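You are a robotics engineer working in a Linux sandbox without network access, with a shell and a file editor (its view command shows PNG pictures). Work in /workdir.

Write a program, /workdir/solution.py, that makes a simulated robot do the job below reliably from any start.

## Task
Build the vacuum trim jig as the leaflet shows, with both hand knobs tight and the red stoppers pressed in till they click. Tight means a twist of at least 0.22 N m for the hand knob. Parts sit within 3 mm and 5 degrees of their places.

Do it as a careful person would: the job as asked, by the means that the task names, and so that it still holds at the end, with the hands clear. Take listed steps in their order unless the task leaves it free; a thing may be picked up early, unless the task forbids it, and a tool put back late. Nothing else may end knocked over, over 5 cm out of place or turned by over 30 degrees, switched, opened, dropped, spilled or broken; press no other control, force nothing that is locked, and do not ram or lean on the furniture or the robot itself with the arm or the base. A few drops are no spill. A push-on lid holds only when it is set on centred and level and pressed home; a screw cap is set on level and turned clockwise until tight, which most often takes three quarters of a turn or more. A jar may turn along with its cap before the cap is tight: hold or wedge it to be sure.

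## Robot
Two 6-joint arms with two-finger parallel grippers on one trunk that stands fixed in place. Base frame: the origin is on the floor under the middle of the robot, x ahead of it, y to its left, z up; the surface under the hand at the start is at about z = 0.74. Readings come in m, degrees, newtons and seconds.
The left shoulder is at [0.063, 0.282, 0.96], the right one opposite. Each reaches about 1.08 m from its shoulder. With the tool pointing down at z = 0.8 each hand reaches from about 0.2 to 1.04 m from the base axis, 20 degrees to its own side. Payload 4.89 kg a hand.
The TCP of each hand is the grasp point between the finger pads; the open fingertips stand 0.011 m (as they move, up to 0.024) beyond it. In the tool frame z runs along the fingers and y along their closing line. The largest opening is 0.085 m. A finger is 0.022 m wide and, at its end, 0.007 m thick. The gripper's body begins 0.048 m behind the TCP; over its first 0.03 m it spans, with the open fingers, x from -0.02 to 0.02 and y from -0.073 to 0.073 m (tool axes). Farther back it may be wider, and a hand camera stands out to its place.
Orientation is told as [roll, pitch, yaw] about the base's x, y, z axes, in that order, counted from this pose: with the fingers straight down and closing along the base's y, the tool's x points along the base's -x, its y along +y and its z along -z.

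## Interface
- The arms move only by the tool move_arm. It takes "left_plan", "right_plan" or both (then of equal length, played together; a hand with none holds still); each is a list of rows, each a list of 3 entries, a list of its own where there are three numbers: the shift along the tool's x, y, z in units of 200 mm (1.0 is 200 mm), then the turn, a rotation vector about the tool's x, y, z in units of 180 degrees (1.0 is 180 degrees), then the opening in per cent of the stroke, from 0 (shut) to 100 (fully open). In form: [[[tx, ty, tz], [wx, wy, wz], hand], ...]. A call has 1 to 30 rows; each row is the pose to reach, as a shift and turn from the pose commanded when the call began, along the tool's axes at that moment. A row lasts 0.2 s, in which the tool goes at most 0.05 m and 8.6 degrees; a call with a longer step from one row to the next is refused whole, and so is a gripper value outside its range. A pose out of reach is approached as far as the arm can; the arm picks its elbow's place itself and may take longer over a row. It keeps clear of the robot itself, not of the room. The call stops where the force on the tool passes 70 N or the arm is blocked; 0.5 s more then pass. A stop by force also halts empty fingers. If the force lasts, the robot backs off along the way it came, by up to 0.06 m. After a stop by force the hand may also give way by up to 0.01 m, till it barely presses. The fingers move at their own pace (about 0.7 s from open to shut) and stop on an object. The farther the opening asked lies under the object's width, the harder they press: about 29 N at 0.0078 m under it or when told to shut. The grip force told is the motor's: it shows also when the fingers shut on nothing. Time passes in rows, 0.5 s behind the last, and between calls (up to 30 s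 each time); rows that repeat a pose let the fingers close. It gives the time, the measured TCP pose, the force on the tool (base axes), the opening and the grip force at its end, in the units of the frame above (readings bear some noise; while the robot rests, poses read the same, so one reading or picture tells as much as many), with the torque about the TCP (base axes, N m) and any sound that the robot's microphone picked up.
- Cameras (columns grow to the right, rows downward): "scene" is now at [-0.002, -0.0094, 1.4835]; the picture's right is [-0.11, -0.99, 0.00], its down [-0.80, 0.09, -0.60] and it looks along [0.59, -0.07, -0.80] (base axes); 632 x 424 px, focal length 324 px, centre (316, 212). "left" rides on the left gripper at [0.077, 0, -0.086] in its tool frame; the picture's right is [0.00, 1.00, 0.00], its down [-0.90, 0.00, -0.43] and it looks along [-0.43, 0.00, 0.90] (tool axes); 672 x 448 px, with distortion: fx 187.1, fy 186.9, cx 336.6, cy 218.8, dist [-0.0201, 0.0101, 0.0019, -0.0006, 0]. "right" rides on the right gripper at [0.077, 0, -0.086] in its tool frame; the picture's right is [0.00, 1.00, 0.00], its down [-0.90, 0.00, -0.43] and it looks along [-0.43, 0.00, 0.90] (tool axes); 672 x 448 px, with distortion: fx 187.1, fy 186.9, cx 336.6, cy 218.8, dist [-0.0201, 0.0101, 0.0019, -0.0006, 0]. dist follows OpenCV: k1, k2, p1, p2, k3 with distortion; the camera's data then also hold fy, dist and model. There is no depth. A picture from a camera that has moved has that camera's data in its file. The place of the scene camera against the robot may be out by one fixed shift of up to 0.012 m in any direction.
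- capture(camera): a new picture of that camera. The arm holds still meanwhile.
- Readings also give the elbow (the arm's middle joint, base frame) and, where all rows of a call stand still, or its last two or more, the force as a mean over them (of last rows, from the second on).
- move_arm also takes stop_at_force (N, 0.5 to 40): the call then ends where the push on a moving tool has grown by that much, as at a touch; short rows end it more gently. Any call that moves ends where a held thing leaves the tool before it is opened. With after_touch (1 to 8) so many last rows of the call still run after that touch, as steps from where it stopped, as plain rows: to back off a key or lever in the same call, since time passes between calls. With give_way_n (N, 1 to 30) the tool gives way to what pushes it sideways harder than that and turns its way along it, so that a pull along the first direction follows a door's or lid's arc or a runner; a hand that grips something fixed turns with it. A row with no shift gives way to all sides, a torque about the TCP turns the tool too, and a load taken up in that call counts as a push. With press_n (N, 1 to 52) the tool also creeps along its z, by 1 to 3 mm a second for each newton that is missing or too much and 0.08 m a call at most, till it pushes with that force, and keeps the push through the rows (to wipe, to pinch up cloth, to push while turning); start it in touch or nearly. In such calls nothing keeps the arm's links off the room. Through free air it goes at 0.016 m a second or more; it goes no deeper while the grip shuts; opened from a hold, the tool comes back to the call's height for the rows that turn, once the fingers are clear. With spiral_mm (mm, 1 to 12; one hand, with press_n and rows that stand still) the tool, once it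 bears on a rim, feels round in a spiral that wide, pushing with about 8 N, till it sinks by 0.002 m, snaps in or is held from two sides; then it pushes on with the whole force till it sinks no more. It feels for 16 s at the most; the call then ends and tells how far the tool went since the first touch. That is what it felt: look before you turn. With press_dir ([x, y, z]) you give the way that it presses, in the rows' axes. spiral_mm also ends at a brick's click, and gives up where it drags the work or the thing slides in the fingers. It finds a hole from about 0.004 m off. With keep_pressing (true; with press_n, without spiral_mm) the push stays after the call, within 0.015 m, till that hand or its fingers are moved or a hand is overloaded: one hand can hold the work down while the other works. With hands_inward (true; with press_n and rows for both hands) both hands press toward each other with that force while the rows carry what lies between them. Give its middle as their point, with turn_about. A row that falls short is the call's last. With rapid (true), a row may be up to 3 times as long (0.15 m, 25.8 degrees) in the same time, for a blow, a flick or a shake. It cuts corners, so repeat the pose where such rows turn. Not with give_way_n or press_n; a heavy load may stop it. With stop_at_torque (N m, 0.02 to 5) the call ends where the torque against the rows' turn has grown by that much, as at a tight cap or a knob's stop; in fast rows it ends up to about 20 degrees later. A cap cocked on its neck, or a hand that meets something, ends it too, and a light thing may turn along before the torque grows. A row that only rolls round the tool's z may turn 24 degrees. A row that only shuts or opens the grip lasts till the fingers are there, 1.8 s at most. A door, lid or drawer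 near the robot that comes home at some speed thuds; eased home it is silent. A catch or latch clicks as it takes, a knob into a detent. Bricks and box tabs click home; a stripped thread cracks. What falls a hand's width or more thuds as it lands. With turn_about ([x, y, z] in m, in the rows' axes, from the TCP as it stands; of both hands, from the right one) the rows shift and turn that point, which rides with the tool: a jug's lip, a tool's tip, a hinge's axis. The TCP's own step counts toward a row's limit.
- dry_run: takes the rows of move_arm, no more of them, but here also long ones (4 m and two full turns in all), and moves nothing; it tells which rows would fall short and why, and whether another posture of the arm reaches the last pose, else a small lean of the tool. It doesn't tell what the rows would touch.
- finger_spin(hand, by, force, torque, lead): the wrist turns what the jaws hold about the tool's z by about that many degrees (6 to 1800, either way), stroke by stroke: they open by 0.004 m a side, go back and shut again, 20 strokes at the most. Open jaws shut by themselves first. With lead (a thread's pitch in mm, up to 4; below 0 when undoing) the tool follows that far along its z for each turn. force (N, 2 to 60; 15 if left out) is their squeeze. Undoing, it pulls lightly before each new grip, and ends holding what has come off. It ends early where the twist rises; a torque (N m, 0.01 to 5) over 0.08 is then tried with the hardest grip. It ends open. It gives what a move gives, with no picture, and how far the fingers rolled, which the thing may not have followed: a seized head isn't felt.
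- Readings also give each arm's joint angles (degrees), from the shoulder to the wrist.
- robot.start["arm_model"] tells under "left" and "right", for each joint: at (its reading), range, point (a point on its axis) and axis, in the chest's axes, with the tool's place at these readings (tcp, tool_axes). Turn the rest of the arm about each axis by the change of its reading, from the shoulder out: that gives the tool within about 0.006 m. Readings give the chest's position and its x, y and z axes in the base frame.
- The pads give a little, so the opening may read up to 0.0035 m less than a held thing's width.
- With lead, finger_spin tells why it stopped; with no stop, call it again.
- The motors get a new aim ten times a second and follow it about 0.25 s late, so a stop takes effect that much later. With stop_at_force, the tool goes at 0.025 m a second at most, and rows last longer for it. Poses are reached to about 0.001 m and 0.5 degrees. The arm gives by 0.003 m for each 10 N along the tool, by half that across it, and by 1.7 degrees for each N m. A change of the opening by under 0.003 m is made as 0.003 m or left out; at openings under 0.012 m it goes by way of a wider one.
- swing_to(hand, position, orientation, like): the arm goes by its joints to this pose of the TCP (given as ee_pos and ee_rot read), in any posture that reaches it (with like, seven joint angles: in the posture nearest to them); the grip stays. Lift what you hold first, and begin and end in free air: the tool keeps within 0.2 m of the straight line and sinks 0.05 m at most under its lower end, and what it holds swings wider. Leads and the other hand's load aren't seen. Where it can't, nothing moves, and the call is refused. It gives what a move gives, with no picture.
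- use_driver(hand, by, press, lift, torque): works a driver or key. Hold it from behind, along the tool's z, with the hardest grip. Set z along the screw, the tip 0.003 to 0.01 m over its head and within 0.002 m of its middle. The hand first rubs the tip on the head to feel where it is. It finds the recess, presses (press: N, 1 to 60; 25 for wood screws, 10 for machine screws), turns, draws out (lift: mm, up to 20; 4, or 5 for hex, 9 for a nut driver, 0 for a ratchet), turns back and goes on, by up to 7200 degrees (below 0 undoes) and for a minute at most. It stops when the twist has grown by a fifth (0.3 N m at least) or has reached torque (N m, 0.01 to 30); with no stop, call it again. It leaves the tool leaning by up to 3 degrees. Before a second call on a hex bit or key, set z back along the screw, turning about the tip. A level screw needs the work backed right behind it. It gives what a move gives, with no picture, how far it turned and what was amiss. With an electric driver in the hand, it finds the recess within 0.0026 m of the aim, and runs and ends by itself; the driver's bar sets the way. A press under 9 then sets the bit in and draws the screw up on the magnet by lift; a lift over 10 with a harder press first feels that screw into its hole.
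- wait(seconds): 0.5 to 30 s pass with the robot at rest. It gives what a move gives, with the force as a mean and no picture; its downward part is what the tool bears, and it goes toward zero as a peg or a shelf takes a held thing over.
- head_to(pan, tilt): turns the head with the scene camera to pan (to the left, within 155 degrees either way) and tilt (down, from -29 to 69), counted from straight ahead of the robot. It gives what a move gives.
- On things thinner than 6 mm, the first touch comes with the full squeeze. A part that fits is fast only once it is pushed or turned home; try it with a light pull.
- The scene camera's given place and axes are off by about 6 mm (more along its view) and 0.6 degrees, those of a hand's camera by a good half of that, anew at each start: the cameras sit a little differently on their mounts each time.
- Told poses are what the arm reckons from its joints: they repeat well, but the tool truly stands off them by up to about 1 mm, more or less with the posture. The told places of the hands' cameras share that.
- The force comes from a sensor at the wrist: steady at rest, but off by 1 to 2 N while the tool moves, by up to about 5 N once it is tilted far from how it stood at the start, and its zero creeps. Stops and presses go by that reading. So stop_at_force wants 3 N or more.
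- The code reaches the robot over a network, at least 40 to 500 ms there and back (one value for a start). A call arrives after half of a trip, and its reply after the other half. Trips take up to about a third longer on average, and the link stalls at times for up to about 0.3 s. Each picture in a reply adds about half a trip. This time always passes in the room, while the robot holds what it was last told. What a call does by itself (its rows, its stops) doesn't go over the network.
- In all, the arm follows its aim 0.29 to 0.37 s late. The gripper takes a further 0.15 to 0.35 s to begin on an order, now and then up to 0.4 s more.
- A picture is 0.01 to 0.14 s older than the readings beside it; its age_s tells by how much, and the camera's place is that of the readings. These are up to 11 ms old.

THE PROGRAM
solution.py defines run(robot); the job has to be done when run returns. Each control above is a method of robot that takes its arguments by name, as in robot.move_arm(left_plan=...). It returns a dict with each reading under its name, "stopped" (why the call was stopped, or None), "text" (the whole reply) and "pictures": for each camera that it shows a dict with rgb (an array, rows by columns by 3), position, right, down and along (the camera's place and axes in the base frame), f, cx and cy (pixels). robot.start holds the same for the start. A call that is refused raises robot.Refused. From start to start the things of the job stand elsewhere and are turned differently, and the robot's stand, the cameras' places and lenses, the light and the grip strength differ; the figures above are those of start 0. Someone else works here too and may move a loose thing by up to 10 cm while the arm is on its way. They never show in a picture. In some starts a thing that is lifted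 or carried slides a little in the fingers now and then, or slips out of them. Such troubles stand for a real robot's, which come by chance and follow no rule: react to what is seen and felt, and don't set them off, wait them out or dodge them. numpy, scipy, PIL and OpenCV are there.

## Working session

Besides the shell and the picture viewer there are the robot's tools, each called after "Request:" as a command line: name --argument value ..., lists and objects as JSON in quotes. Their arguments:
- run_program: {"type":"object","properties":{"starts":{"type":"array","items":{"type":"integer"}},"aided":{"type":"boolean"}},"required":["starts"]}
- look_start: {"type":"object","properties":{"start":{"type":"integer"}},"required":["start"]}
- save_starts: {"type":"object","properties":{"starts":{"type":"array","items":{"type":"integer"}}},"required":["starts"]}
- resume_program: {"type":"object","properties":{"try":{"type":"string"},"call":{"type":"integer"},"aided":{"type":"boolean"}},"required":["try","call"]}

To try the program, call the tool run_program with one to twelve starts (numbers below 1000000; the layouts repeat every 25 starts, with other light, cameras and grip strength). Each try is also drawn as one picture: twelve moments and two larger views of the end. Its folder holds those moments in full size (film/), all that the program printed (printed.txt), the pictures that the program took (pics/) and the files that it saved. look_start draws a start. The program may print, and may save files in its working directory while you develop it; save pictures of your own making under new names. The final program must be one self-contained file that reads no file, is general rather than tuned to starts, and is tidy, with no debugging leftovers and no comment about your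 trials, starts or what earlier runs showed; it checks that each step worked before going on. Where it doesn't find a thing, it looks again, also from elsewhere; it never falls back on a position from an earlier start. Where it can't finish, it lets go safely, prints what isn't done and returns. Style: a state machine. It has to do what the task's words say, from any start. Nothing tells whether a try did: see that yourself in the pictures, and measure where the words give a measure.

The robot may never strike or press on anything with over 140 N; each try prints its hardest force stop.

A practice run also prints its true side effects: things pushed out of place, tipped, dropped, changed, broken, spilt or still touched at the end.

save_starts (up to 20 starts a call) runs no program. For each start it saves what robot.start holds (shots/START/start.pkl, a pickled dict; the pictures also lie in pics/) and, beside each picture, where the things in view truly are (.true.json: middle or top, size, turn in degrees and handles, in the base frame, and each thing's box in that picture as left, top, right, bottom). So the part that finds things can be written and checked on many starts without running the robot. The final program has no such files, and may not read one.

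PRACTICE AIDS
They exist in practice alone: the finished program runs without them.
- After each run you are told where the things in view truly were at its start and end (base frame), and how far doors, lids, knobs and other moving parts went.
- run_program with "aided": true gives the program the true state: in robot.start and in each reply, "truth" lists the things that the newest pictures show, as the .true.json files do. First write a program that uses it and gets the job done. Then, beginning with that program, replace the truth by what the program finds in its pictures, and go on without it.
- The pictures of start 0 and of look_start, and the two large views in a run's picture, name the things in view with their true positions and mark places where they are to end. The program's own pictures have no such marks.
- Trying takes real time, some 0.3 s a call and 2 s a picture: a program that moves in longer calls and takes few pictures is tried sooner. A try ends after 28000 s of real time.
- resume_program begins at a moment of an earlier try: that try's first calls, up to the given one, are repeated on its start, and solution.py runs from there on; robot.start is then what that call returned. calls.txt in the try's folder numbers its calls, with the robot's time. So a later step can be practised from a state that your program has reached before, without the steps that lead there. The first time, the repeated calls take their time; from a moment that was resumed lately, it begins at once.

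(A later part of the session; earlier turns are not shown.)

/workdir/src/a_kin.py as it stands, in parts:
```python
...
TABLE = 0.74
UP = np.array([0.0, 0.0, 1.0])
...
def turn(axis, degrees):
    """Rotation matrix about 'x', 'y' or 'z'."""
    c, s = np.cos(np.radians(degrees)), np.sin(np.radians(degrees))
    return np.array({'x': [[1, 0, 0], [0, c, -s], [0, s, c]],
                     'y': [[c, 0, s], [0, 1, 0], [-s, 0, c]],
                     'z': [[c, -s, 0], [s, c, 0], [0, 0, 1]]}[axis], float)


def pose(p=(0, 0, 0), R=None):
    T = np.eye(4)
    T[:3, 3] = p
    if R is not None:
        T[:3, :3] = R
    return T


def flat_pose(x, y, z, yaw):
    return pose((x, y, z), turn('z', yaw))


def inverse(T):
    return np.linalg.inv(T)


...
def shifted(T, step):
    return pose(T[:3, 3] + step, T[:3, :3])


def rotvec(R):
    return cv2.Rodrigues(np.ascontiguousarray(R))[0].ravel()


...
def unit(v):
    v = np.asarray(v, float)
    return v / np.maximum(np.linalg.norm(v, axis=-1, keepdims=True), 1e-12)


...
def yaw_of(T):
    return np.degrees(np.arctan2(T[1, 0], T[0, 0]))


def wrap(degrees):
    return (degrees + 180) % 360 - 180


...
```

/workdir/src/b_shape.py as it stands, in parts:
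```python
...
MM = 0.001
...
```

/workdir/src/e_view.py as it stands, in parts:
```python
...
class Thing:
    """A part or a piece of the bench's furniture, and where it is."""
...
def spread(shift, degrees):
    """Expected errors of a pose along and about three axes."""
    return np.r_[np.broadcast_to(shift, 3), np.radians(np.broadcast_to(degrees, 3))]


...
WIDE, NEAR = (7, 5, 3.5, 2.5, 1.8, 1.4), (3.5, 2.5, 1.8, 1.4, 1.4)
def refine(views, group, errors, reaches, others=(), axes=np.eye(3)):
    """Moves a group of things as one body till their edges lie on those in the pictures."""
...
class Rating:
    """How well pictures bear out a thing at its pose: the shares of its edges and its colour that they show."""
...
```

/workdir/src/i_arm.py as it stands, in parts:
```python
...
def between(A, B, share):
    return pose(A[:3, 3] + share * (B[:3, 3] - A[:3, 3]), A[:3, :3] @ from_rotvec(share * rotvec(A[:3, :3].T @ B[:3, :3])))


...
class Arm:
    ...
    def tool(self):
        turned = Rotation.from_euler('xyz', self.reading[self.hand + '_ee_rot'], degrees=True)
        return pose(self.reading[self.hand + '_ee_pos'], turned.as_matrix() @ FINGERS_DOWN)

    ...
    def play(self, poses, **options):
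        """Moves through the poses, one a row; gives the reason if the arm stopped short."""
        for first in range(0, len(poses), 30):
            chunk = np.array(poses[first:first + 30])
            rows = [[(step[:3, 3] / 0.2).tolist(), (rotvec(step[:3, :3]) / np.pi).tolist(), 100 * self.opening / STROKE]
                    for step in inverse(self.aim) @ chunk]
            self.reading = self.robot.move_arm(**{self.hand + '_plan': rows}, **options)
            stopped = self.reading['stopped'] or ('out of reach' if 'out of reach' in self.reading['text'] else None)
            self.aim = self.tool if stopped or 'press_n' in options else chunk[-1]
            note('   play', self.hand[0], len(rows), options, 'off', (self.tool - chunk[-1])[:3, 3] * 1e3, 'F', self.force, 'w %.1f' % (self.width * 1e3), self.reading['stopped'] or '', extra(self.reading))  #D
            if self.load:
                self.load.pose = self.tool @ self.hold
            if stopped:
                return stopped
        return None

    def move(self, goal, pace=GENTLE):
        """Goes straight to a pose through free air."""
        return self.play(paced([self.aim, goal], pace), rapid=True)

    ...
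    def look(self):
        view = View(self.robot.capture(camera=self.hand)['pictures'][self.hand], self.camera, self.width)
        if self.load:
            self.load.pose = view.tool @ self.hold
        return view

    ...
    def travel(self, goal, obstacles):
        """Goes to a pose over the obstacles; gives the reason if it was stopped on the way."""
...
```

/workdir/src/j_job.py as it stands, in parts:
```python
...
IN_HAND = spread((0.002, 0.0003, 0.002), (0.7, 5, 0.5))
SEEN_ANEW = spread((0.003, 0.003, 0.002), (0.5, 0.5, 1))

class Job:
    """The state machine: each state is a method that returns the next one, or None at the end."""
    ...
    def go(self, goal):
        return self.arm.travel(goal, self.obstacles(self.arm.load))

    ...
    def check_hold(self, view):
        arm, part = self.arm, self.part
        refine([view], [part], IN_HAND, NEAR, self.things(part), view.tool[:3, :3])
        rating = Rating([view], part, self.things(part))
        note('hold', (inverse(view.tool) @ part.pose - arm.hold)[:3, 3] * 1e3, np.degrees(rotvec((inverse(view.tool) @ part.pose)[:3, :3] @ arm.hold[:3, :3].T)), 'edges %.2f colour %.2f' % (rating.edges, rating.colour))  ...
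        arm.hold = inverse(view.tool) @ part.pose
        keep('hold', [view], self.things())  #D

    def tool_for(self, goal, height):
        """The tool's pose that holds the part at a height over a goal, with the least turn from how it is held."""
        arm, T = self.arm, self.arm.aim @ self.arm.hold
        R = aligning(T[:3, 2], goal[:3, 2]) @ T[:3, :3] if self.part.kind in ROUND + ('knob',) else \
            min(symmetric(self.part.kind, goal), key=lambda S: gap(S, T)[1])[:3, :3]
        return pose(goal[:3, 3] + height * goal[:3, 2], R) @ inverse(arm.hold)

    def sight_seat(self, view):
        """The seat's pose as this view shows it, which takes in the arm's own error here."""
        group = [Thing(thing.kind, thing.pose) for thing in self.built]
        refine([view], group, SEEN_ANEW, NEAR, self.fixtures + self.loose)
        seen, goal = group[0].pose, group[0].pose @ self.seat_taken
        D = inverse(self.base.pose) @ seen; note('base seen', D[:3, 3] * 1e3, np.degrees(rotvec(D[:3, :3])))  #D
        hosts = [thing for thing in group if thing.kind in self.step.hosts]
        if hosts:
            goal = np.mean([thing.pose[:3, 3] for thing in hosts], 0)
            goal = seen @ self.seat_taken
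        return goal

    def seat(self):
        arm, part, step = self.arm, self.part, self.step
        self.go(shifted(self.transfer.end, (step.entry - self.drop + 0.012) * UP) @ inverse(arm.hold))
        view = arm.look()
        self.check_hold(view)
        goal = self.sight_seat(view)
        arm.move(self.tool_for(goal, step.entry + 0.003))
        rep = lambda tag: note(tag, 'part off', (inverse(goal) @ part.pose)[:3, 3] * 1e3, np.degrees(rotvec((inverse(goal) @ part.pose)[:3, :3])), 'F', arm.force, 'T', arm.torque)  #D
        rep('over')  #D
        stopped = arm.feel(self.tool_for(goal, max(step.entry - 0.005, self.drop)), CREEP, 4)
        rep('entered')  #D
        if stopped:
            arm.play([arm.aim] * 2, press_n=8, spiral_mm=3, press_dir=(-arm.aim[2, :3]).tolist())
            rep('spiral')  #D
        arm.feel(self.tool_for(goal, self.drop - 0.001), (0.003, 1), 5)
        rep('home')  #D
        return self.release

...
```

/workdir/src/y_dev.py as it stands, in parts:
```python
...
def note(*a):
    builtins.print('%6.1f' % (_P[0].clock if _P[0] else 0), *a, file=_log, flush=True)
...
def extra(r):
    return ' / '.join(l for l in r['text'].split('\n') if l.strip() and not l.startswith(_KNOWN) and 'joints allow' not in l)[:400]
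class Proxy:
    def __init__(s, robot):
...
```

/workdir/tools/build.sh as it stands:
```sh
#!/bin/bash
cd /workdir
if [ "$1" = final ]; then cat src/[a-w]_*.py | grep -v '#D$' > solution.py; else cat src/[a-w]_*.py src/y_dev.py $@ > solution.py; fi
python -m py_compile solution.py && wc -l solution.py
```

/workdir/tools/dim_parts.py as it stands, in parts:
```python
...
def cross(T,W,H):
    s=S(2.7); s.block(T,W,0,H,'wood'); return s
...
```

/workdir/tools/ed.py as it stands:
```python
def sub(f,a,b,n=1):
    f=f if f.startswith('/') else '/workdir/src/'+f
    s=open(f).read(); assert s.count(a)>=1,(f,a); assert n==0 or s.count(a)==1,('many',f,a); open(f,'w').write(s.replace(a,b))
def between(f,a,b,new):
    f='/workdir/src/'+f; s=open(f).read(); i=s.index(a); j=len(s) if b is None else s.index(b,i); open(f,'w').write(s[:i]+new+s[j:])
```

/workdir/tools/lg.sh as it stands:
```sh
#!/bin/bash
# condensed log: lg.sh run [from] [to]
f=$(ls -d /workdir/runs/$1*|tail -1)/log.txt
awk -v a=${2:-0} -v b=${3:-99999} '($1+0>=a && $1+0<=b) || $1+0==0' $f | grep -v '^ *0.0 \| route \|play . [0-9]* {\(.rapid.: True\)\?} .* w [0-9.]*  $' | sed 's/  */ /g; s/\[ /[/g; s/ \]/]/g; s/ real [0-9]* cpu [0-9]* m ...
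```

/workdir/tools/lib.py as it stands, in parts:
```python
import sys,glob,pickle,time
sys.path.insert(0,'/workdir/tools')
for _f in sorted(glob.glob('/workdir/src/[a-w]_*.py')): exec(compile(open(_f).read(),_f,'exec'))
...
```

```bash
cd /workdir; W=330 tools/lg.sh 019 258 500 | grep -v '==' | head -90
```

```text
 258.9 hold [0.07 0.01 0.16] [-0.03 0.28 -0.] edges 0.73 colour 0.89
 258.9 base seen [0.99 0.29 -0.48] [-0.15 0.03 -0.1]
 260.7 over part off [1.3 -0.47 19.71] [-0. -0.14 90.02] F [-1. -0.4 -0.3] T [0.06 -0.13 0.01]
 262.9 play l 6 {'stop_at_force': 4} off [-0.41 -0.85 0.72] F [0. 0.2 -1.2] w 23.6 
 262.9 entered part off [0.83 -0.35 11.21] [0.08 -0.06 90.02] F [0. 0.2 -1.2] T [0.12 -0.02 0.]
 264.5 play l 3 {'stop_at_force': 5} off [-0.19 -0.65 1.12] F [-0.5 -0.2 -0.9] w 23.6 
 264.5 home part off [0.71 -0.13 3.11] [-0. -0.14 90.02] F [-0.5 -0.2 -0.9] T [0.02 -0.08 -0.01]
 269.7 base seen [0.84 0.35 -0.29] [-0.09 0.14 -0.11]
 269.7 SEATED bushing [0.24 0.17 0.26] [-0. 0.04 90.11] edges 0.89 colour 0.93
 269.7 plan long wall left cost 0.1 tilts 0 0 w 0.016 seat [0. -52. 17.] drop 0.0
 271.8 fetch long wall moved 0.2 0.0 edges 0.88 colour 0.95
 277.5 play l 6 {'stop_at_force': 6} off [0.22 -0.89 1.06] F [-0.3 -0.1 0.] w 30.4 
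 279.2 gripped 16.0 for 16.0 34.9
 280.4 hold [0.56 -0.04 -0.03] [-0.05 0.45 0.04] edges 0.87 colour 0.95
 285.3 hold [0.04 -0.02 0.07] [0.03 0.07 -0.02] edges 0.74 colour 0.99
 285.3 base seen [1.01 0.09 0.19] [-0.07 0.05 -0.17]
 287.1 over part off [0.49 -0.32 11.59] [0.19 0.06 -0.12] F [-0.4 -0.7 -1.9] T [0.11 -0.05 0.01]
 289.3 play l 6 {'stop_at_force': 4} off [-0.3 -0.76 2.69] F [-0.6 -0.5 -1.3] w 16.0 stopped in row 6 (left hand): the force on the tool changed by as much as was asked; the commanded pose now lies on the row's line, as far along as the tool got stopped in row 6 (left hand): the force on the tool changed by as much as was asked;
 289.3 entered part off [0.7 -0.11 5.69] [0.19 0.06 -0.02] F [-0.6 -0.5 -1.3] T [0.06 -0.08 0.01]
 307.1 play l 2 {'press_n': 8, 'spiral_mm': 3, 'press_dir': [0.006981260297961552, -0.0017452858334771758, 0.999974107655799]} off [-2.9 3.1 -6.5] F [-4.4 -1.8 6.2] w 16.0 the left tool went since the first touch: [-0.0033, 0.0019, -0.0038]
 307.1 spiral part off [-3.28 -3.73 -0.8] [-0.52 0.96 1.28] F [-4.4 -1.8 6.2] T [-0.12 0.28 -0.34]
 308.5 play l 2 {'stop_at_force': 5} off [-2.59 1.73 0.29] F [0.3 -1.1 0.3] w 16.0 stopped in row 2 (left hand): the force on the tool changed by as much as was asked; the commanded pose now lies on the row's line, as far along as the tool got stopped in row 2 (left hand): the force on the tool changed by as much as was asked; t
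 308.5 home part off [-2.59 -3.13 -0.7] [-0.52 0.86 1.08] F [0.3 -1.1 0.3] T [0.04 -0.1 0.03]
 313.7 base seen [-2.1 -2.77 0.09] [-0.15 0.12 0.54]
 313.7 SEATED long wall [-0.02 -0.38 -0.06] [0.1 -0.1 0.07] edges 0.77 colour 0.97
 313.7 plan long wall left cost 0.2 tilts 0 0 w 0.016 seat [0. 52. 17.] drop 0.0
 317.4 fetch long wall moved 0.1 0.0 edges 0.90 colour 0.98
 323.7 play l 7 {'stop_at_force': 6} off [-0.52 0.2 0.06] F [0.3 -0.3 -0.1] w 29.6 
 325.5 gripped 16.0 for 16.0 34.7
 326.7 hold [0.1 -0.09 0.12] [0.17 -0.02 0.02] edges 0.90 colour 1.00
 331.7 hold [0. -0.07 0.05] [0.05 0.01 0.01] edges 0.84 colour 0.99
 331.7 base seen [-0.65 -1.69 -3.71] [-0.12 -0.09 0.41]
 333.4 over part off [0.56 -0.38 11.56] [0.06 -0.1 -0.11] F [-1.3 -1.1 0.4] T [-0.17 -0.01 -0.12]
 334.8 play l 6 {'stop_at_force': 4} off [0.16 0.79 8.26] F [-1. -1.2 -1.9] w 16.0 stopped in row 3 (left hand): the force on the tool changed by as much as was asked; the commanded pose now lies on the row's line, as far along as the tool got stopped in row 3 (left hand): the force on the tool changed by as much as was asked; t
 334.8 entered part off [1.07 0.11 11.26] [0.26 -0.3 -0.21] F [-1. -1.2 -1.9] T [0.18 0.02 -0.09]
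 343.5 play l 2 {'press_n': 8, 'spiral_mm': 3, 'press_dir': [0.0034906514152237326, -0.01047172031855341, 0.9999390773573493]} off [-8.4 -2.1 -7.4] F [0.1 0.6 -0.3] w 16.0 stopped in row 2 (left hand): it sank and bears again, or is held from two sides; the commanded pose is now the measured one the left tool went since the firs
 343.5 spiral part off [-1.34 7.63 3.84] [-0.64 0.11 -0.91] F [0.1 0.6 -0.3] T [-0.09 0.01 0.01]
 344.9 play l 4 {'stop_at_force': 5} off [-6.93 -1.61 4.86] F [-0.2 -0.2 -1.1] w 16.0 stopped in row 3 (left hand): the force on the tool changed by as much as was asked; the commanded pose now lies on the row's line, as far along as the tool got stopped in row 3 (left hand): the force on the tool changed by as much as was asked
 344.9 home part off [-1.65 6.53 3.84] [-0.44 0.11 -0.81] F [-0.2 -0.2 -1.1] T [0.04 -0.02 0.05]
 349.9 base seen [0.63 -0.06 -0.78] [0.09 0.46 -0.23]
 349.9 SEATED long wall [0.02 0.03 -0.12] [-0.04 0.02 -0.15] edges 0.07 colour 0.51
 349.9 plan hose wall left cost 1.0 tilts 10 10 w 0.015 seat [115. 0. 25.] drop 0.0
 354.8 fetch hose wall moved 0.4 0.1 edges 0.78 colour 0.98
 360.9 play l 7 {'stop_at_force': 6} off [1.42 -0.87 -0.92] F [0.3 -0.1 -0.4] w 28.8 
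 362.7 gripped 14.8 for 15.0 34.7
 363.9 hold [0.14 0.01 0.2] [0.17 1.27 -0.11] edges 0.74 colour 0.98
 368.3 hold [-0.26 0.1 0.11] [-0.13 -0.22 0.03] edges 0.74 colour 0.98
 368.3 base seen [1.63 0.56 0.48] [-0.22 -0.19 0.52]
 370.1 over part off [0.23 1. 56.96] [0.06 -0.04 0.31] F [-0.5 -0.9 -0.7] T [0.12 -0.08 -0.02]
 372.2 play l 6 {'stop_at_force': 4} off [1.07 0.1 3.09] F [-0.5 -1.3 0.4] w 14.8 stopped in row 6 (left hand): the force on the tool changed by as much as was asked; the commanded pose now lies on the row's line, as far along as the tool got stopped in row 6 (left hand): the force on the tool changed by as much as was asked; th
 372.2 entered part off [0.11 1.02 53.11] [-0.04 -0.04 0.32] F [-0.5 -1.3 0.4] T [0.2 -0.03 -0.04]
 389.8 play l 2 {'press_n': 8, 'spiral_mm': 3, 'press_dir': [-0.15988118769183482, 0.003445748600695694, 0.9871302511010536]} off [-1.3 4.1 0.3] F [0.4 -3.8 6.4] w 14.8 the left tool went since the first touch: [-0.0015, 0.0044, 0.0001]
 389.8 spiral part off [-4.16 -0.05 53.32] [0.16 -0.13 -0.17] F [0.4 -3.8 6.4] T [0. -0.07 -0.06]
 391.2 play l 19 {'stop_at_force': 5} off [0.56 5.17 54.29] F [-0.7 -1.8 1.3] w 14.8 stopped in row 3 (left hand): the force on the tool changed by as much as was asked; the commanded pose now lies on the row's line, as far along as the tool got stopped in row 3 (left hand): the force on the tool changed by as much as was asked;
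 391.2 home part off [-4.9 0.74 53.12] [0.36 -0.04 0.11] F [-0.7 -1.8 1.3] T [0.12 -0.12 -0.05]
 396.4 base seen [0.89 -1.01 4.43] [-0.21 -0.73 -0.51]
 396.4 SEATED hose wall [-2.21 1.05 0.21] [0.02 -0.11 0.13] edges 0.25 colour 0.98
 396.4 plan baffle left cost 0.3 tilts 0 0 w 0.015 seat [0. 0. 25.] drop 0.0
 398.8 fetch baffle moved 0.5 0.0 edges 0.89 colour 1.00
 404.7 play l 6 {'stop_at_force': 6} off [-0.25 1.5 -1.26] F [-0.4 -0.3 -0.4] w 29.2 
 406.3 gripped 15.2 for 15.0 35.0
 407.5 hold [-0.62 -0.16 0.88] [0.36 -0.26 -0.14] edges 0.79 colour 1.00
 412.1 hold [0.21 -0.03 -0.15] [-0.02 0.16 0.05] edges 0.69 colour 1.00
 412.1 base seen [1.4 0.94 -0.17] [0.12 -0.35 0.2]
 413.9 over part off [-1.1 -2.27 58.25] [-0.51 0.2 0.51] F [-0.3 -0.3 0.4] T [0.05 -0.04 0.]
 415.9 play l 6 {'stop_at_force': 4} off [-1.41 0.94 4.85] F [-0.7 0.4 0.6] w 14.8 stopped in row 6 (left hand): the force on the tool changed by as much as was asked; the commanded pose now lies on the row's line, as far along as the tool got stopped in row 6 (left hand): the force on the tool changed by as much as was asked; t
 415.9 entered part off [-1.12 -1.79 54.85] [-0.41 0.2 0.51] F [-0.7 0.4 0.6] T [-0.05 -0.08 0.01]
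 433.5 play l 2 {'press_n': 8, 'spiral_mm': 3, 'press_dir': [-0.006981260297961552, -0.003490566350511031, 0.9999695385116513]} off [-4.7 0.1 -6.] F [-1. -3.3 6.8] w 14.8 the left tool went since the first touch: [-0.0046, 0.0004, -0.0057]
 433.5 spiral part off [-1.09 -4.63 48.92] [1.57 0.07 -1.9] F [-1. -3.3 6.8] T [-0.1 -0.22 -0.13]
 435.4 play l 17 {'stop_at_force': 5} off [-5.82 2.25 41.65] F [-0.2 -0.5 -1.] w 15.2 stopped in row 5 (left hand): the force on the tool changed by as much as was asked; the commanded pose now lies on the row's line, as far along as the tool got stopped in row 5 (left hand): the force on the tool changed by as much as was asked
 435.4 home part off [-1.99 -4.99 40.69] [0.78 -0.01 -1.3] F [-0.2 -0.5 -1.] T [0.08 -0.03 -0.01]
 440.6 base seen [1.25 -1.06 0.07] [-0.69 -0.5 0.64]
 440.6 SEATED baffle [0.02 0.48 0.28] [-0.02 0.01 0.03] edges 0.08 colour 1.00
 440.6 plan plain wall right cost 1.0 tilts 10 10 w 0.015 seat [-115. 0. 25.] drop 0.0
 448.4 fetch plain wall moved 0.1 0.1 edges 0.92 colour 1.00
 454.3 play r 6 {'stop_at_force': 6} off [0.58 0.64 0.47] F [-0.5 -0.1 0.9] w 29.2 
 456.1 gripped 15.2 for 15.0 34.0
 457.3 hold [2.17 -0.02 0.29] [0.18 1.85 0.09] edges 0.93 colour 1.00
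 463.1 hold [-0.2 -0.01 -0.] [-0.05 -0.27 -0.05] edges 0.84 colour 1.00
 463.1 base seen [1.5 -1.89 -0.12] [-0.8 -0.65 0.31]
 464.9 over part off [-0.83 -0.2 60.27] [0.31 0.4 0.01] F [-0.2 0.6 0.2] T [-0.09 -0.04 0.03]
 467.0 play r 6 {'stop_at_force': 4} off [-0.25 0.39 6.14] F [-0.6 0.5 1.5] w 14.8 stopped in row 6 (right hand): the force on the tool changed by as much as was asked; the commanded pose now lies on the row's line, as far along as the tool got stopped in row 6 (right hand): the force on the tool changed by as much as was asked;
 467.0 entered part off [-0.68 -0.05 55.97] [0.31 0.4 0.01] F [-0.6 0.5 1.5] T [-0.05 -0.08 0.04]
 484.6 play r 2 {'press_n': 8, 'spiral_mm': 3, 'press_dir': [-0.15471038629946807, 0.0017243143780964003, 0.9879583610208452]} off [-1.2 2.6 -0.3] F [-0.1 -2.5 8.1] w 14.8 the right tool went since the first touch: [-0.0012, 0.0024, -0.0001]
 484.6 spiral part off [-2.63 -1.03 55.58] [0.52 -0. 0.56] F [-0.1 -2.5 8.1] T [-0.14 -0.14 -0.02]
 486.1 play r 19 {'stop_at_force': 5} off [-1.04 4.36 57.13] F [-0.2 0. 1.3] w 14.8 stopped in row 3 (right hand): the force on the tool changed by as much as was asked; the commanded pose now lies on the row's line, as far along as the tool got stopped in row 3 (right hand): the force on the tool changed by as much as was asked
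 486.1 home part off [-3.47 -1.42 55.93] [0.42 0.1 0.65] F [-0.2 0. 1.3] T [-0.09 -0.07 0.02]
 491.0 base seen [2.21 -1.57 1.24] [0.53 -0.07 0.1]
 491.0 SEATED plain wall [-2.42 -1.61 -0.23] [0.12 -0.31 0.01] edges 0.36 colour 1.00
 491.0 plan gasket left cost 1.7 tilts 0 0 w 0.016 seat [0. 0. 80.] drop 0.007
```

View /workdir/runs/019_start20/film.png

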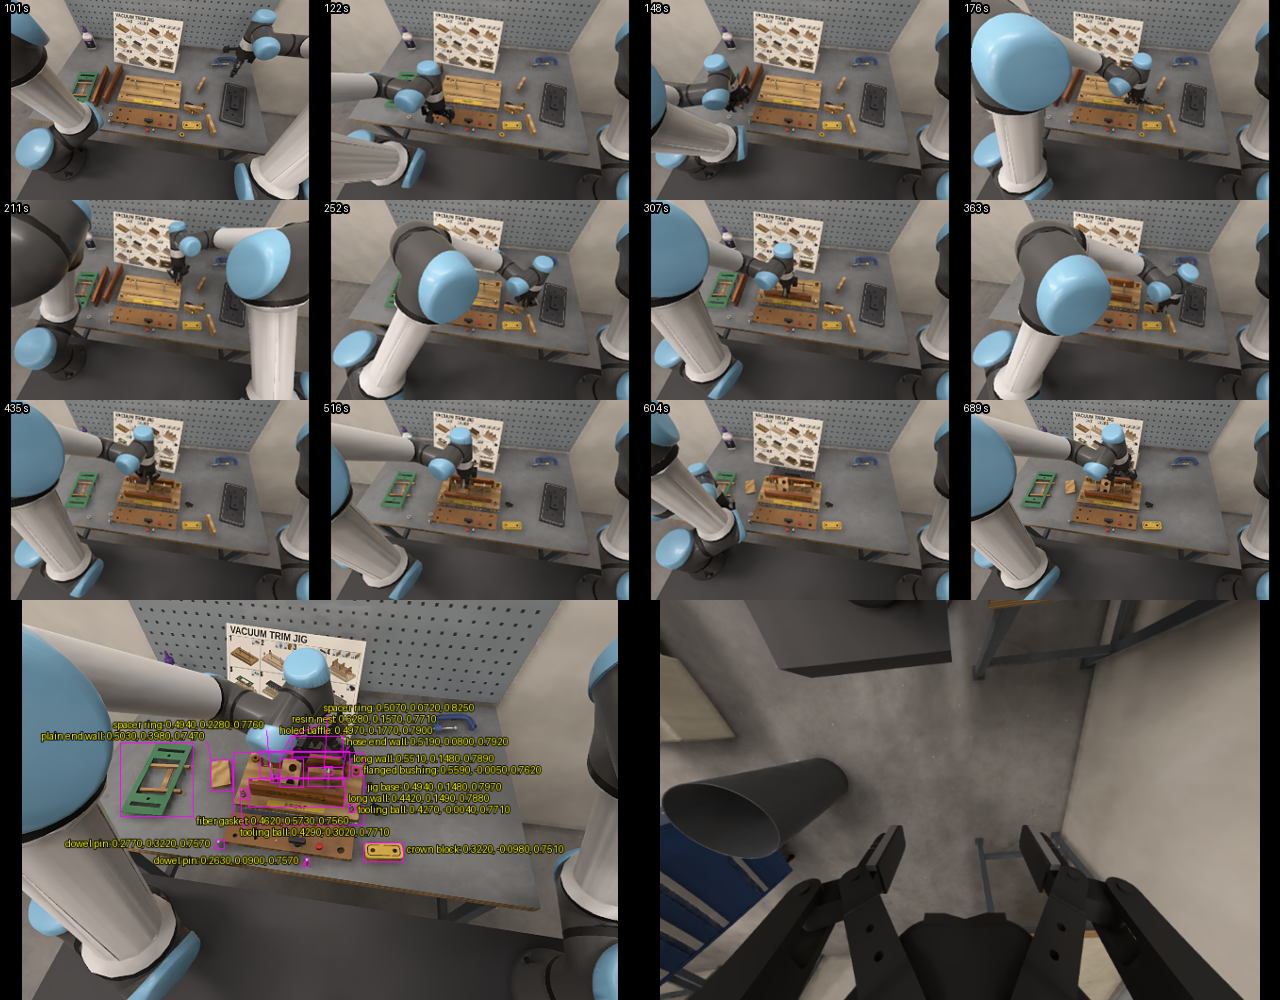

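```bash
cd /workdir; grep '== seat' runs/019_start20/log.txt | cut -c1-90; python - <<'E'
import sys; sys.path.insert(0,'/workdir/tools')
from ed import *
between('j_job.py','    def sight_seat(','    def seat(','''    def sight_jig(self, view):
        """Follows the jig; gives its pose as this view shows it, which takes in the arm's own error here."""
        group = [Thing(thing.kind, thing.pose) for thing in self.built]
        refine([view], group, SEEN_ANEW, WIDE, self.fixtures + self.loose)
        seen = group[0].pose
        D = inverse(self.base.pose) @ seen; note('base seen', D[:3, 3] * 1e3, np.degrees(rotvec(D[:3, :3])), 'edges %.2f' % Rating([view], group[0], group[1:] + self.fixtures + self.loose).edges)  #D
        change = flat_pose(*seen[:2, 3], TABLE, yaw_of(seen)) @ inverse(self.base.pose)
        for thing in self.built:
            thing.pose = change @ thing.pose
        return seen

    def sight_seat(self, view):
        seen = self.sight_jig(view) @ self.seat_taken
        return flat_pose(*seen[:3, 3], yaw_of(seen))

''')
sub('j_job.py','SEEN_ANEW = spread((0.003, 0.003, 0.002), (0.5, 0.5, 1))','SEEN_ANEW = spread((0.005, 0.005, 0.0005), (0.06, 0.06, 2))')
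sub('y_dev.py',"""    return ' / '.join(l for l in r['text'].split('\\n') if l.strip() and not l.startswith(_KNOWN) and 'joints allow' not in l)[:400]""","""    return ' / '.join(l for l in r['text'].split('\\n') if l.strip() and not l.startswith(_KNOWN) and 'joints allow' not in l and l != r['stopped'])[:400]""")
sub('i_arm.py',"""self.reading['stopped'] or '', extra""","""(self.reading['stopped'] or '').replace('the force on the tool changed by as much as was asked', 'FORCE').split('; the commanded')[0], extra""")
E
cat > src/x6.py <<'E'
def seat(self):
    arm, part, step = self.arm, self.part, self.step
    self.go(shifted(self.transfer.end, (step.entry - self.drop + 0.012) * UP) @ inverse(arm.hold))
    for dx,dy,dyaw in OFFS:
        view = arm.look(); self.check_hold(view); goal = self.sight_seat(view); g=goal@flat_pose(dx*MM,dy*MM,0,dyaw)
        arm.move(self.tool_for(g, step.entry + 0.002)); F0=arm.force; line=''
        note('TRY',dx,dy,dyaw)
        for h in np.arange(step.entry+0.001,max(step.entry-0.014,-0.004),-0.0015):
            arm.play([self.tool_for(g,h)]); D=inverse(goal)@part.pose; F=goal[:3,:3].T@(arm.force-F0)
            note('  h %.1f'%(h*1e3),D[:3,3]*1e3,'yaw %.2f'%wrap(2*yaw_of(D)/2),'F',F.round(1))
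            if F[2]>16: break
        arm.move(self.tool_for(goal, step.entry + 0.012))
Job.seat=seat
OFFS=[(0,0,0),(0,1.2,0),(0,-2.2,0),(1.5,0,0),(-2.5,0,0),(0,0,0.8)]
E
tools/build.sh src/x6.py
```

```text
 131.0 == seat call 80 real 29 cpu 4 mem 209 ball
 166.4 == seat call 101 real 65 cpu 6 mem 209 ball
 207.0 == seat call 123 real 105 cpu 9 mem 209 bushing
 253.2 == seat call 146 real 153 cpu 11 mem 209 bushing
 280.4 == seat call 163 real 184 cpu 11 mem 209 long wall
 326.7 == seat call 181 real 248 cpu 11 mem 209 long wall
 363.9 == seat call 199 real 303 cpu 12 mem 209 hose wall
 407.5 == seat call 217 real 381 cpu 12 mem 209 baffle
 457.3 == seat call 236 real 487 cpu 13 mem 209 plain wall
 509.3 == seat call 255 real 594 cpu 14 mem 209 gasket
 543.2 == seat call 273 real 645 cpu 14 mem 209 nest
 607.1 == seat call 296 real 782 cpu 20 mem 218 ring
 659.2 == seat call 318 real 890 cpu 23 mem 218 ring
1987 solution.py
```

Request:
resume_program --try "019_start20" --call 163

```text
start 20: the program ran to its end; ended at 363 s after 69 calls; force stops 0; side effects: fx side1 is still touched; picture: runs/020_start20/film.png
truly, at the start (base frame, m): jig base middle [0.503, 0.15, 0.797], turned -90.0 degrees; long wall middle [0.49, 0.442, 0.771], turned 3.0 degrees; long wall middle [0.52, 0.375, 0.771], turned -4.0 degrees; plain end wall middle [0.333, -0.188, 0.767], turned 107.0 degrees; holed baffle middle [0.582, -0.138, 0.767], turned 68.0 degrees; hose end wall middle [0.402, -0.098, 0.767], turned 178.0 degrees; fiber gasket middle [0.463, 0.556, 0.756], turned 5.0 degrees; resin nest middle [0.499, -0.329, 0.754], turned 169.0 degrees; crown block middle [0.322, -0.098, 0.751], turned -82.0 degrees; dowel pin middle [0.263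, 0.09, 0.757], turned 152.0 degrees; spacer ring middle [0.294, 0.445, 0.745], turned 26.0 degrees; tooling ball middle [0.267, 0.249, 0.76], turned -90.0 degrees; flanged bushing middle [0.264, -0.051, 0.752], turned 170.0 degrees; dowel pin middle [0.277, 0.322, 0.757], turned -113.0 degrees; spacer ring middle [0.325, 0.336, 0.745], turned -86.0 degrees; tooling ball middle [0.354, 0.393, 0.76], turned -143.0 degrees
truly, at the end (base frame, m): jig base middle [0.503, 0.15, 0.797], turned -90.0 degrees; long wall middle [0.49, 0.442, 0.771], turned 3.0 degrees; long wall middle [0.451, 0.15, 0.809], turned -90.0 degrees; plain end wall middle [0.333, -0.188, 0.767], turned 107.0 degrees; holed baffle middle [0.582, -0.138, 0.767], turned 68.0 degrees; hose end wall middle [0.402, -0.098, 0.767], turned 178.0 degrees; fiber gasket middle [0.463, 0.556, 0.756], turned 5.0 degrees; resin nest middle [0.499, -0.329, 0.754], turned 169.0 degrees; crown block middle [0.322, -0.098, 0.751], turned -82.0 degrees; dowel pin middle [0.263, 0.09, 0.757], turned 152.0 degrees; spacer ring middle [0.294, 0.445, 0.745], turned 26.0 degrees; tooling ball middle [0.437, 0.303, 0.771], turned -91.0 degrees; flanged bushing middle [0.569, -0.003, 0.762], turned -153.0 degrees; dowel pin middle [0.277, 0.322, 0.757], turned -113.0 degrees; spacer ring middle [0.325, 0.336, 0.745], turned -86.0 degrees; tooling ball middle [0.437, -0.003, 0.771], turned 159.0 degrees
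```

```bash
cd /workdir; W=200 tools/lg.sh 020 | grep -v '==' | cut -c7- | head -90
```

```text
 resume /workdir/runs/020_start20 280.7
 resumed /workdir/runs/019_start20/state_0163_280.4.pkl
 hold [0.08 -0.02 0.14] [0.02 0.11 -0.02] edges 0.72 colour 0.99
 base seen [1.03 0.27 0.4] [-0. 0.02 -0.19] edges 0.81
 TRY 0 0 0
 h 9.0 [0.67 -0.35 10.19] yaw -0.20 F [0.6 1. 0.3]
 h 7.5 [0.67 -0.05 8.69] yaw -0.20 F [0.6 0.5 0.4]
 h 6.0 [0.87 -0.25 7.19] yaw -0.20 F [0.9 -0.4 0.2]
 h 4.5 [0.77 -0.35 5.29] yaw -0.20 F [1.2 0.2 0.1]
 h 3.0 [0.77 -0.05 4.48] yaw -0.20 F [0.1 0.2 2.3]
 h 1.5 [0.88 -0.25 3.29] yaw -0.20 F [-1.5 0.1 3.6]
 h 0.0 [0.57 -0.15 2.78] yaw -0.20 F [-3.7 -1.2 6.8]
 h -1.5 [0.47 -0.25 2.48] yaw -0.10 F [-4.1 -1.9 10.2]
 h -3.0 [0.47 -0.15 2.48] yaw -0.10 F [-4.7 -0.5 12.5]
 hold [-0.37 -0.07 -0.05] [0.13 -0.58 0.02] edges 0.73 colour 0.99
 base seen [0.08 -0.1 0.15] [-0.02 0.02 0.03] edges 0.81
 TRY 0 1.2 0
 h 9.0 [0.53 0.68 10.18] yaw -0.25 F [0.2 0.1 -0.4]
 h 7.5 [0.93 0.77 8.58] yaw -0.15 F [0.6 0.7 -0.7]
 h 6.0 [0.33 0.47 7.48] yaw -0.05 F [-0.1 -0.3 0.7]
 h 4.5 [0.53 0.37 5.58] yaw -0.15 F [1.1 -2. 1.5]
 h 3.0 [0.53 0.37 4.58] yaw -0.15 F [-1.1 -0.1 1.4]
 h 1.5 [0.33 0.37 3.68] yaw -0.15 F [-4.9 -0.1 4.6]
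 h 0.0 [0.43 0.37 2.98] yaw -0.15 F [-5.2 -0.4 5.2]
 h -1.5 [0.43 0.37 2.88] yaw -0.15 F [-4.7 -1. 9.8]
 h -3.0 [0.43 0.37 2.88] yaw -0.15 F [-5.1 -2. 12.7]
 hold [-0.49 -0.12 -0.18] [0.16 -0.78 -0.06] edges 0.75 colour 1.00
 base seen [-0.02 0.06 0.01] [-0.03 0.02 -0.03] edges 0.81
 TRY 0 -2.2 0
 h 9.0 [0.76 -2.61 9.8] yaw -0.07 F [0.1 0.3 0.4]
 h 7.5 [0.56 -2.41 8.5] yaw -0.07 F [-0.8 0.6 -0.2]
 h 6.0 [0.26 -2.71 7.9] yaw -0.06 F [0.6 0.5 3.3]
 h 4.5 [0.26 -2.71 7.9] yaw -0.06 F [0.5 -0.8 8.]
 h 3.0 [0.26 -2.61 7.9] yaw -0.06 F [0.2 -1. 10.4]
 h 1.5 [0.36 -2.61 7.9] yaw -0.06 F [-0.5 -1.6 16.]
 h 0.0 [0.36 -2.41 7.9] yaw -0.06 F [-0.8 -2.1 18.5]
 hold [0.18 -0.04 -0.04] [0.03 0.25 -0.04] edges 0.73 colour 1.00
 base seen [-0.03 0.05 0.06] [-0.03 0.03 0.04] edges 0.82
 TRY 1.5 0 0
 h 9.0 [2.17 0.11 10.29] yaw -0.07 F [0.2 0.1 0.4]
 h 7.5 [2.17 -0.09 8.49] yaw -0.07 F [0. 0. 0.1]
 h 6.0 [2.57 0.01 6.79] yaw -0.07 F [0.4 -0.1 -0.2]
 h 4.5 [2.47 -0.09 5.89] yaw -0.17 F [0.2 0.4 1.2]
 h 3.0 [2.77 -0.29 5.39] yaw -0.07 F [-1.4 1. 2.8]
 h 1.5 [2.77 -0.19 3.89] yaw -0.07 F [-1.6 0.7 4.6]
 h 0.0 [2.87 -0.09 3.89] yaw -0.07 F [-1.7 0.5 7.5]
 h -1.5 [2.77 0.01 3.89] yaw -0.07 F [-2.1 -0.4 12.5]
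 h -3.0 [2.87 0.01 3.79] yaw -0.07 F [-2.3 -1.2 15.8]
 hold [-0.62 -0.03 0.03] [0.04 -0.96 0.05] edges 0.72 colour 1.00
 base seen [0.29 -0.09 0.03] [-0.02 0.01 -0.03] edges 0.80
 TRY -2.5 0 0
 h 9.0 [-2.06 -0.53 9.8] yaw -0.10 F [-0.4 0. -0.1]
 h 7.5 [-2.26 -0.63 8.8] yaw -0.10 F [0.3 0.1 0.5]
 h 6.0 [-2.46 -0.73 7.71] yaw -0.10 F [1. 0.1 1.9]
 h 4.5 [-2.45 -0.63 6.32] yaw -0.10 F [1.2 0.2 2.3]
 h 3.0 [-2.55 -0.73 4.61] yaw -0.10 F [0.8 -0.4 2.6]
 h 1.5 [-2.46 -0.63 3.81] yaw -0.10 F [1.3 -0.3 4.8]
 h 0.0 [-2.56 -0.53 3.81] yaw -0.10 F [0.5 -0.9 7.1]
 h -1.5 [-2.46 -0.43 3.71] yaw -0.10 F [0.1 -1.8 12.6]
 h -3.0 [-2.46 -0.43 3.71] yaw -0.09 F [-0.3 -2.5 15.4]
 hold [1.03 0.01 -0.27] [-0.06 1.67 -0.02] edges 0.71 colour 1.00
 base seen [-0.15 0.12 0.04] [-0.01 0.02 0.03] edges 0.81
 TRY 0 0 0.8
 h 9.0 [0.73 -0.55 10.27] yaw 0.80 F [-0.4 -0.1 -0.2]
 h 7.5 [0.93 -0.26 9.07] yaw 0.80 F [-0. -0.2 0.7]
 h 6.0 [0.43 -0.66 7.97] yaw 0.90 F [1. -1.1 1.6]
 h 4.5 [0.43 -0.66 7.97] yaw 0.90 F [0.2 -1.1 5.7]
 h 3.0 [0.43 -0.56 7.97] yaw 0.90 F [-0.1 -1.9 8.2]
 h 1.5 [0.43 -0.56 7.97] yaw 0.90 F [-0.5 -3. 13.9]
 h 0.0 [0.53 -0.46 7.87] yaw 0.90 F [-1.1 -3.5 16.7]
```

```bash
cd /workdir; cat > src/x4.py <<'E'
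def choose(self):
    arm=self.arm; K=arm.kinematics; rng=np.random.default_rng(1)
    def err(G):
        T=arm.tool; return np.r_[(T-G)[:3,3]*1e3, wrap(yaw_of(T)-yaw_of(G))]
    for r in (0.5,0.88):
        for mode in ('plain','kick','kick2'):
            for trial in range(5):
                G=K.tool(np.array([rng.uniform(-40,-25),r+rng.uniform(-.01,.01),0.93,-5,0,rng.uniform(-90,90)]))
                arm.travel(shifted(G,0.012*UP),[]); arm.move(G); line=''
                for k in range(5):
                    e=err(G); line+=' (%.1f %.2f)'%(np.hypot(*e[:2]),e[3])
                    if np.hypot(*e[:2])<0.25 and abs(e[3])<0.12: break
                    T=pose(arm.aim[:3,3]-e[:3]*MM,turn('z',-e[3])@arm.aim[:3,:3])
                    side=np.cross(UP,unit((T[:3,3]-K.shoulder)*(1,1,0)))
                    kick=pose(T[:3,3]+0.003*UP+side*0.002,turn('z',-0.5)@T[:3,:3])
                    arm.play([T] if mode=='plain' else [kick,kick,T] if mode=='kick' else [kick,kick,kick,between(kick,T,0.5),T,T])
                G2=shifted(G,-0.004*UP); arm.play([shifted(arm.aim,-z*MM*UP) for z in (1,2,3,4)]); e=err(G2)
                note('R',r,mode,line,'-> %.1f %.2f'%(np.hypot(*e[:2]),e[3]))
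Job.choose=choose
E
cat >> src/x4.py <<'E'
def patch(job):
    for a in job.arms:
        a.home=a.kinematics.tool(np.array([95*a.kinematics.side,0.3,1.05,0,0,0.]))
E
tools/build.sh src/x4.py
```

```text
1995 solution.py
```

Request:
resume_program --try "012_start20" --call 66

```text
start 20: the program ran to its end; ended at 462 s after 217 calls; force stops 7, the hardest at 96 N; side effects: none; picture: runs/021_start20/film.png
truly, at the start (base frame, m): jig base middle [0.503, 0.15, 0.797], turned -90.0 degrees; long wall middle [0.49, 0.442, 0.771], turned 3.0 degrees; long wall middle [0.52, 0.375, 0.771], turned -4.0 degrees; plain end wall middle [0.333, -0.188, 0.767], turned 107.0 degrees; holed baffle middle [0.582, -0.138, 0.767], turned 68.0 degrees; hose end wall middle [0.402, -0.098, 0.767], turned 178.0 degrees; fiber gasket middle [0.463, 0.556, 0.756], turned 5.0 degrees; resin nest middle [0.499, -0.329, 0.754], turned 169.0 degrees; crown block middle [0.322, -0.098, 0.751], turned -82.0 degrees; dowel pin middle [0.263, 0.09, 0.757], turned 152.0 degrees; spacer ring middle [0.294, 0.445, 0.745], turned 26.0 degrees; tooling ball middle [0.267, 0.249, 0.76], turned -90.0 degrees; flanged bushing middle [0.264, -0.051, 0.752], turned 170.0 degrees; dowel pin middle [0.277, 0.322, 0.757], turned -113.0 degrees; spacer ring middle [0.325, 0.336, 0.745], turned -86.0 degrees; tooling ball middle [0.354, 0.393, 0.76], turned -143.0 degrees
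truly, at the end (base frame, m): jig base middle [0.503, 0.15, 0.797], turned -90.0 degrees; long wall middle [0.49, 0.442, 0.771], turned 3.0 degrees; long wall middle [0.52, 0.375, 0.771], turned -4.0 degrees; plain end wall middle [0.333, -0.188, 0.767], turned 107.0 degrees; holed baffle middle [0.582, -0.138, 0.767], turned 68.0 degrees; hose end wall middle [0.402, -0.098, 0.767], turned 178.0 degrees; fiber gasket middle [0.463, 0.556, 0.756], turned 5.0 degrees; resin nest middle [0.499, -0.329, 0.754], turned 169.0 degrees; crown block middle [0.322, -0.098, 0.751], turned -82.0 degrees; dowel pin middle [0.263, 0.09, 0.757], turned 152.0 degrees; spacer ring middle [0.294, 0.445, 0.745], turned 26.0 degrees; tooling ball middle [0.267, 0.249, 0.76], turned -90.0 degrees; flanged bushing middle [0.264, -0.051, 0.752], turned 170.0 degrees; dowel pin middle [0.277, 0.322, 0.757], turned -113.0 degrees; spacer ring middle [0.325, 0.336, 0.745], turned -86.0 degrees; tooling ball middle [0.354, 0.393, 0.76], turned -143.0 degrees
```

```bash
cd /workdir; grep ' R \|Trace\|reach' runs/021_start20/log.txt | cut -c8-150
```

```text
R 0.5 plain  (0.2 0.06) -> 0.2 0.06
R 0.5 plain  (0.6 0.02) (0.6 0.02) (1.1 0.02) (0.8 0.02) (0.3 0.02) -> 0.2 0.02
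R 0.5 plain  (0.4 0.12) (0.4 0.12) (0.8 -0.38) (1.1 0.12) (0.7 0.12) -> 0.5 0.12
R 0.5 plain  (0.4 0.09) (0.4 0.09) (0.7 0.09) (0.4 -0.41) (1.0 0.09) -> 0.6 0.09
R 0.5 plain  (0.6 0.18) (0.5 -0.32) (0.7 0.18) (0.4 0.18) (0.6 -0.32) -> 0.7 0.18
R 0.5 kick  (0.8 -0.10) (0.5 -0.10) (0.5 -0.10) (1.0 0.30) (0.4 -0.20) -> 0.4 0.30
R 0.5 kick  (0.9 0.17) (0.4 -0.13) (0.4 -0.03) (0.0 -0.03) -> 0.3 -0.03
R 0.5 kick  (0.7 -0.05) (0.3 0.05) (0.2 0.05) -> 0.1 0.05
R 0.5 kick  (0.5 0.03) (0.5 0.03) (0.6 0.03) (1.1 0.03) (0.3 0.03) -> 0.7 0.03
R 0.5 kick  (0.6 -0.06) (0.8 0.04) (0.7 0.04) (0.7 0.04) (1.0 0.04) -> 0.5 0.04
R 0.5 kick2  (0.3 0.15) (0.3 -0.25) (0.2 0.25) (0.4 -0.35) (0.4 0.15) -> 0.3 0.15
R 0.5 kick2  (0.7 -0.02) (0.3 -0.02) (0.3 -0.02) (0.3 -0.02) (0.2 0.08) -> 0.4 0.08
R 0.5 kick2  (0.6 0.15) (0.2 -0.15) (0.4 -0.15) (0.4 -0.15) (0.7 0.35) -> 0.4 -0.15
R 0.5 kick2  (0.9 0.00) (0.2 0.00) -> 0.4 0.00
R 0.5 kick2  (0.7 0.04) (0.6 0.04) (0.8 0.04) (0.4 0.04) (0.7 0.04) -> 0.5 -0.46
R 0.88 plain  (1.0 0.00) (0.4 0.00) (0.3 0.00) (0.9 0.00) (0.1 0.00) -> 0.4 0.00
R 0.88 plain  (1.0 0.19) (0.3 -0.31) (0.2 0.19) (0.2 0.19) (0.7 -0.31) -> 0.5 0.29
R 0.88 plain  (1.0 -0.04) (0.9 -0.04) (0.5 -0.04) (0.5 -0.04) (0.8 -0.04) -> 0.4 -0.04
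R 0.88 plain  (0.8 -0.10) (0.9 -0.10) (0.4 0.40) (0.4 -0.10) (0.5 -0.10) -> 0.2 -0.10
R 0.88 plain  (5.7 1.26) (3.4 1.06) (2.4 3.26) (1.4 0.76) (1.7 -0.04) -> 2.4 -0.34
R 0.88 kick  (3.2 -1.53) (0.8 0.17) (0.3 0.17) (0.1 -0.33) (0.1 0.17) -> 0.2 0.17
R 0.88 kick  (13.5 2.37) (11.6 0.67) (9.4 -0.13) (7.4 0.27) (6.3 0.27) -> 4.7 -0.43
R 0.88 kick  (1.3 -0.34) (0.6 -0.34) (0.1 0.16) (0.2 0.16) (0.3 -0.34) -> 0.5 0.16
R 0.88 kick  (4.8 -2.14) (1.8 0.56) (2.3 0.46) (1.3 0.46) (1.0 -0.04) -> 0.7 0.16
R 0.88 kick  (1.3 -0.09) (2.9 -0.49) (0.1 0.01) -> 0.4 0.01
R 0.88 kick2  (2.4 -0.26) (0.5 -0.26) (0.5 0.24) (0.9 -0.26) (0.1 0.24) -> 0.2 -0.26
R 0.88 kick2  (6.5 -1.16) (2.6 0.04) (1.7 0.64) (1.5 0.14) (1.6 0.34) -> 1.1 -0.26
R 0.88 kick2  (1.1 0.02) (0.1 0.02) -> 0.2 0.02
R 0.88 kick2  (0.6 0.05) (0.8 0.05) (0.8 0.15) (0.4 -0.35) (0.3 0.15) -> 0.3 0.15
R 0.88 kick2  (0.8 0.22) (0.6 -0.18) (0.7 -0.18) (0.6 0.32) (0.9 0.02) -> 0.8 0.02
```

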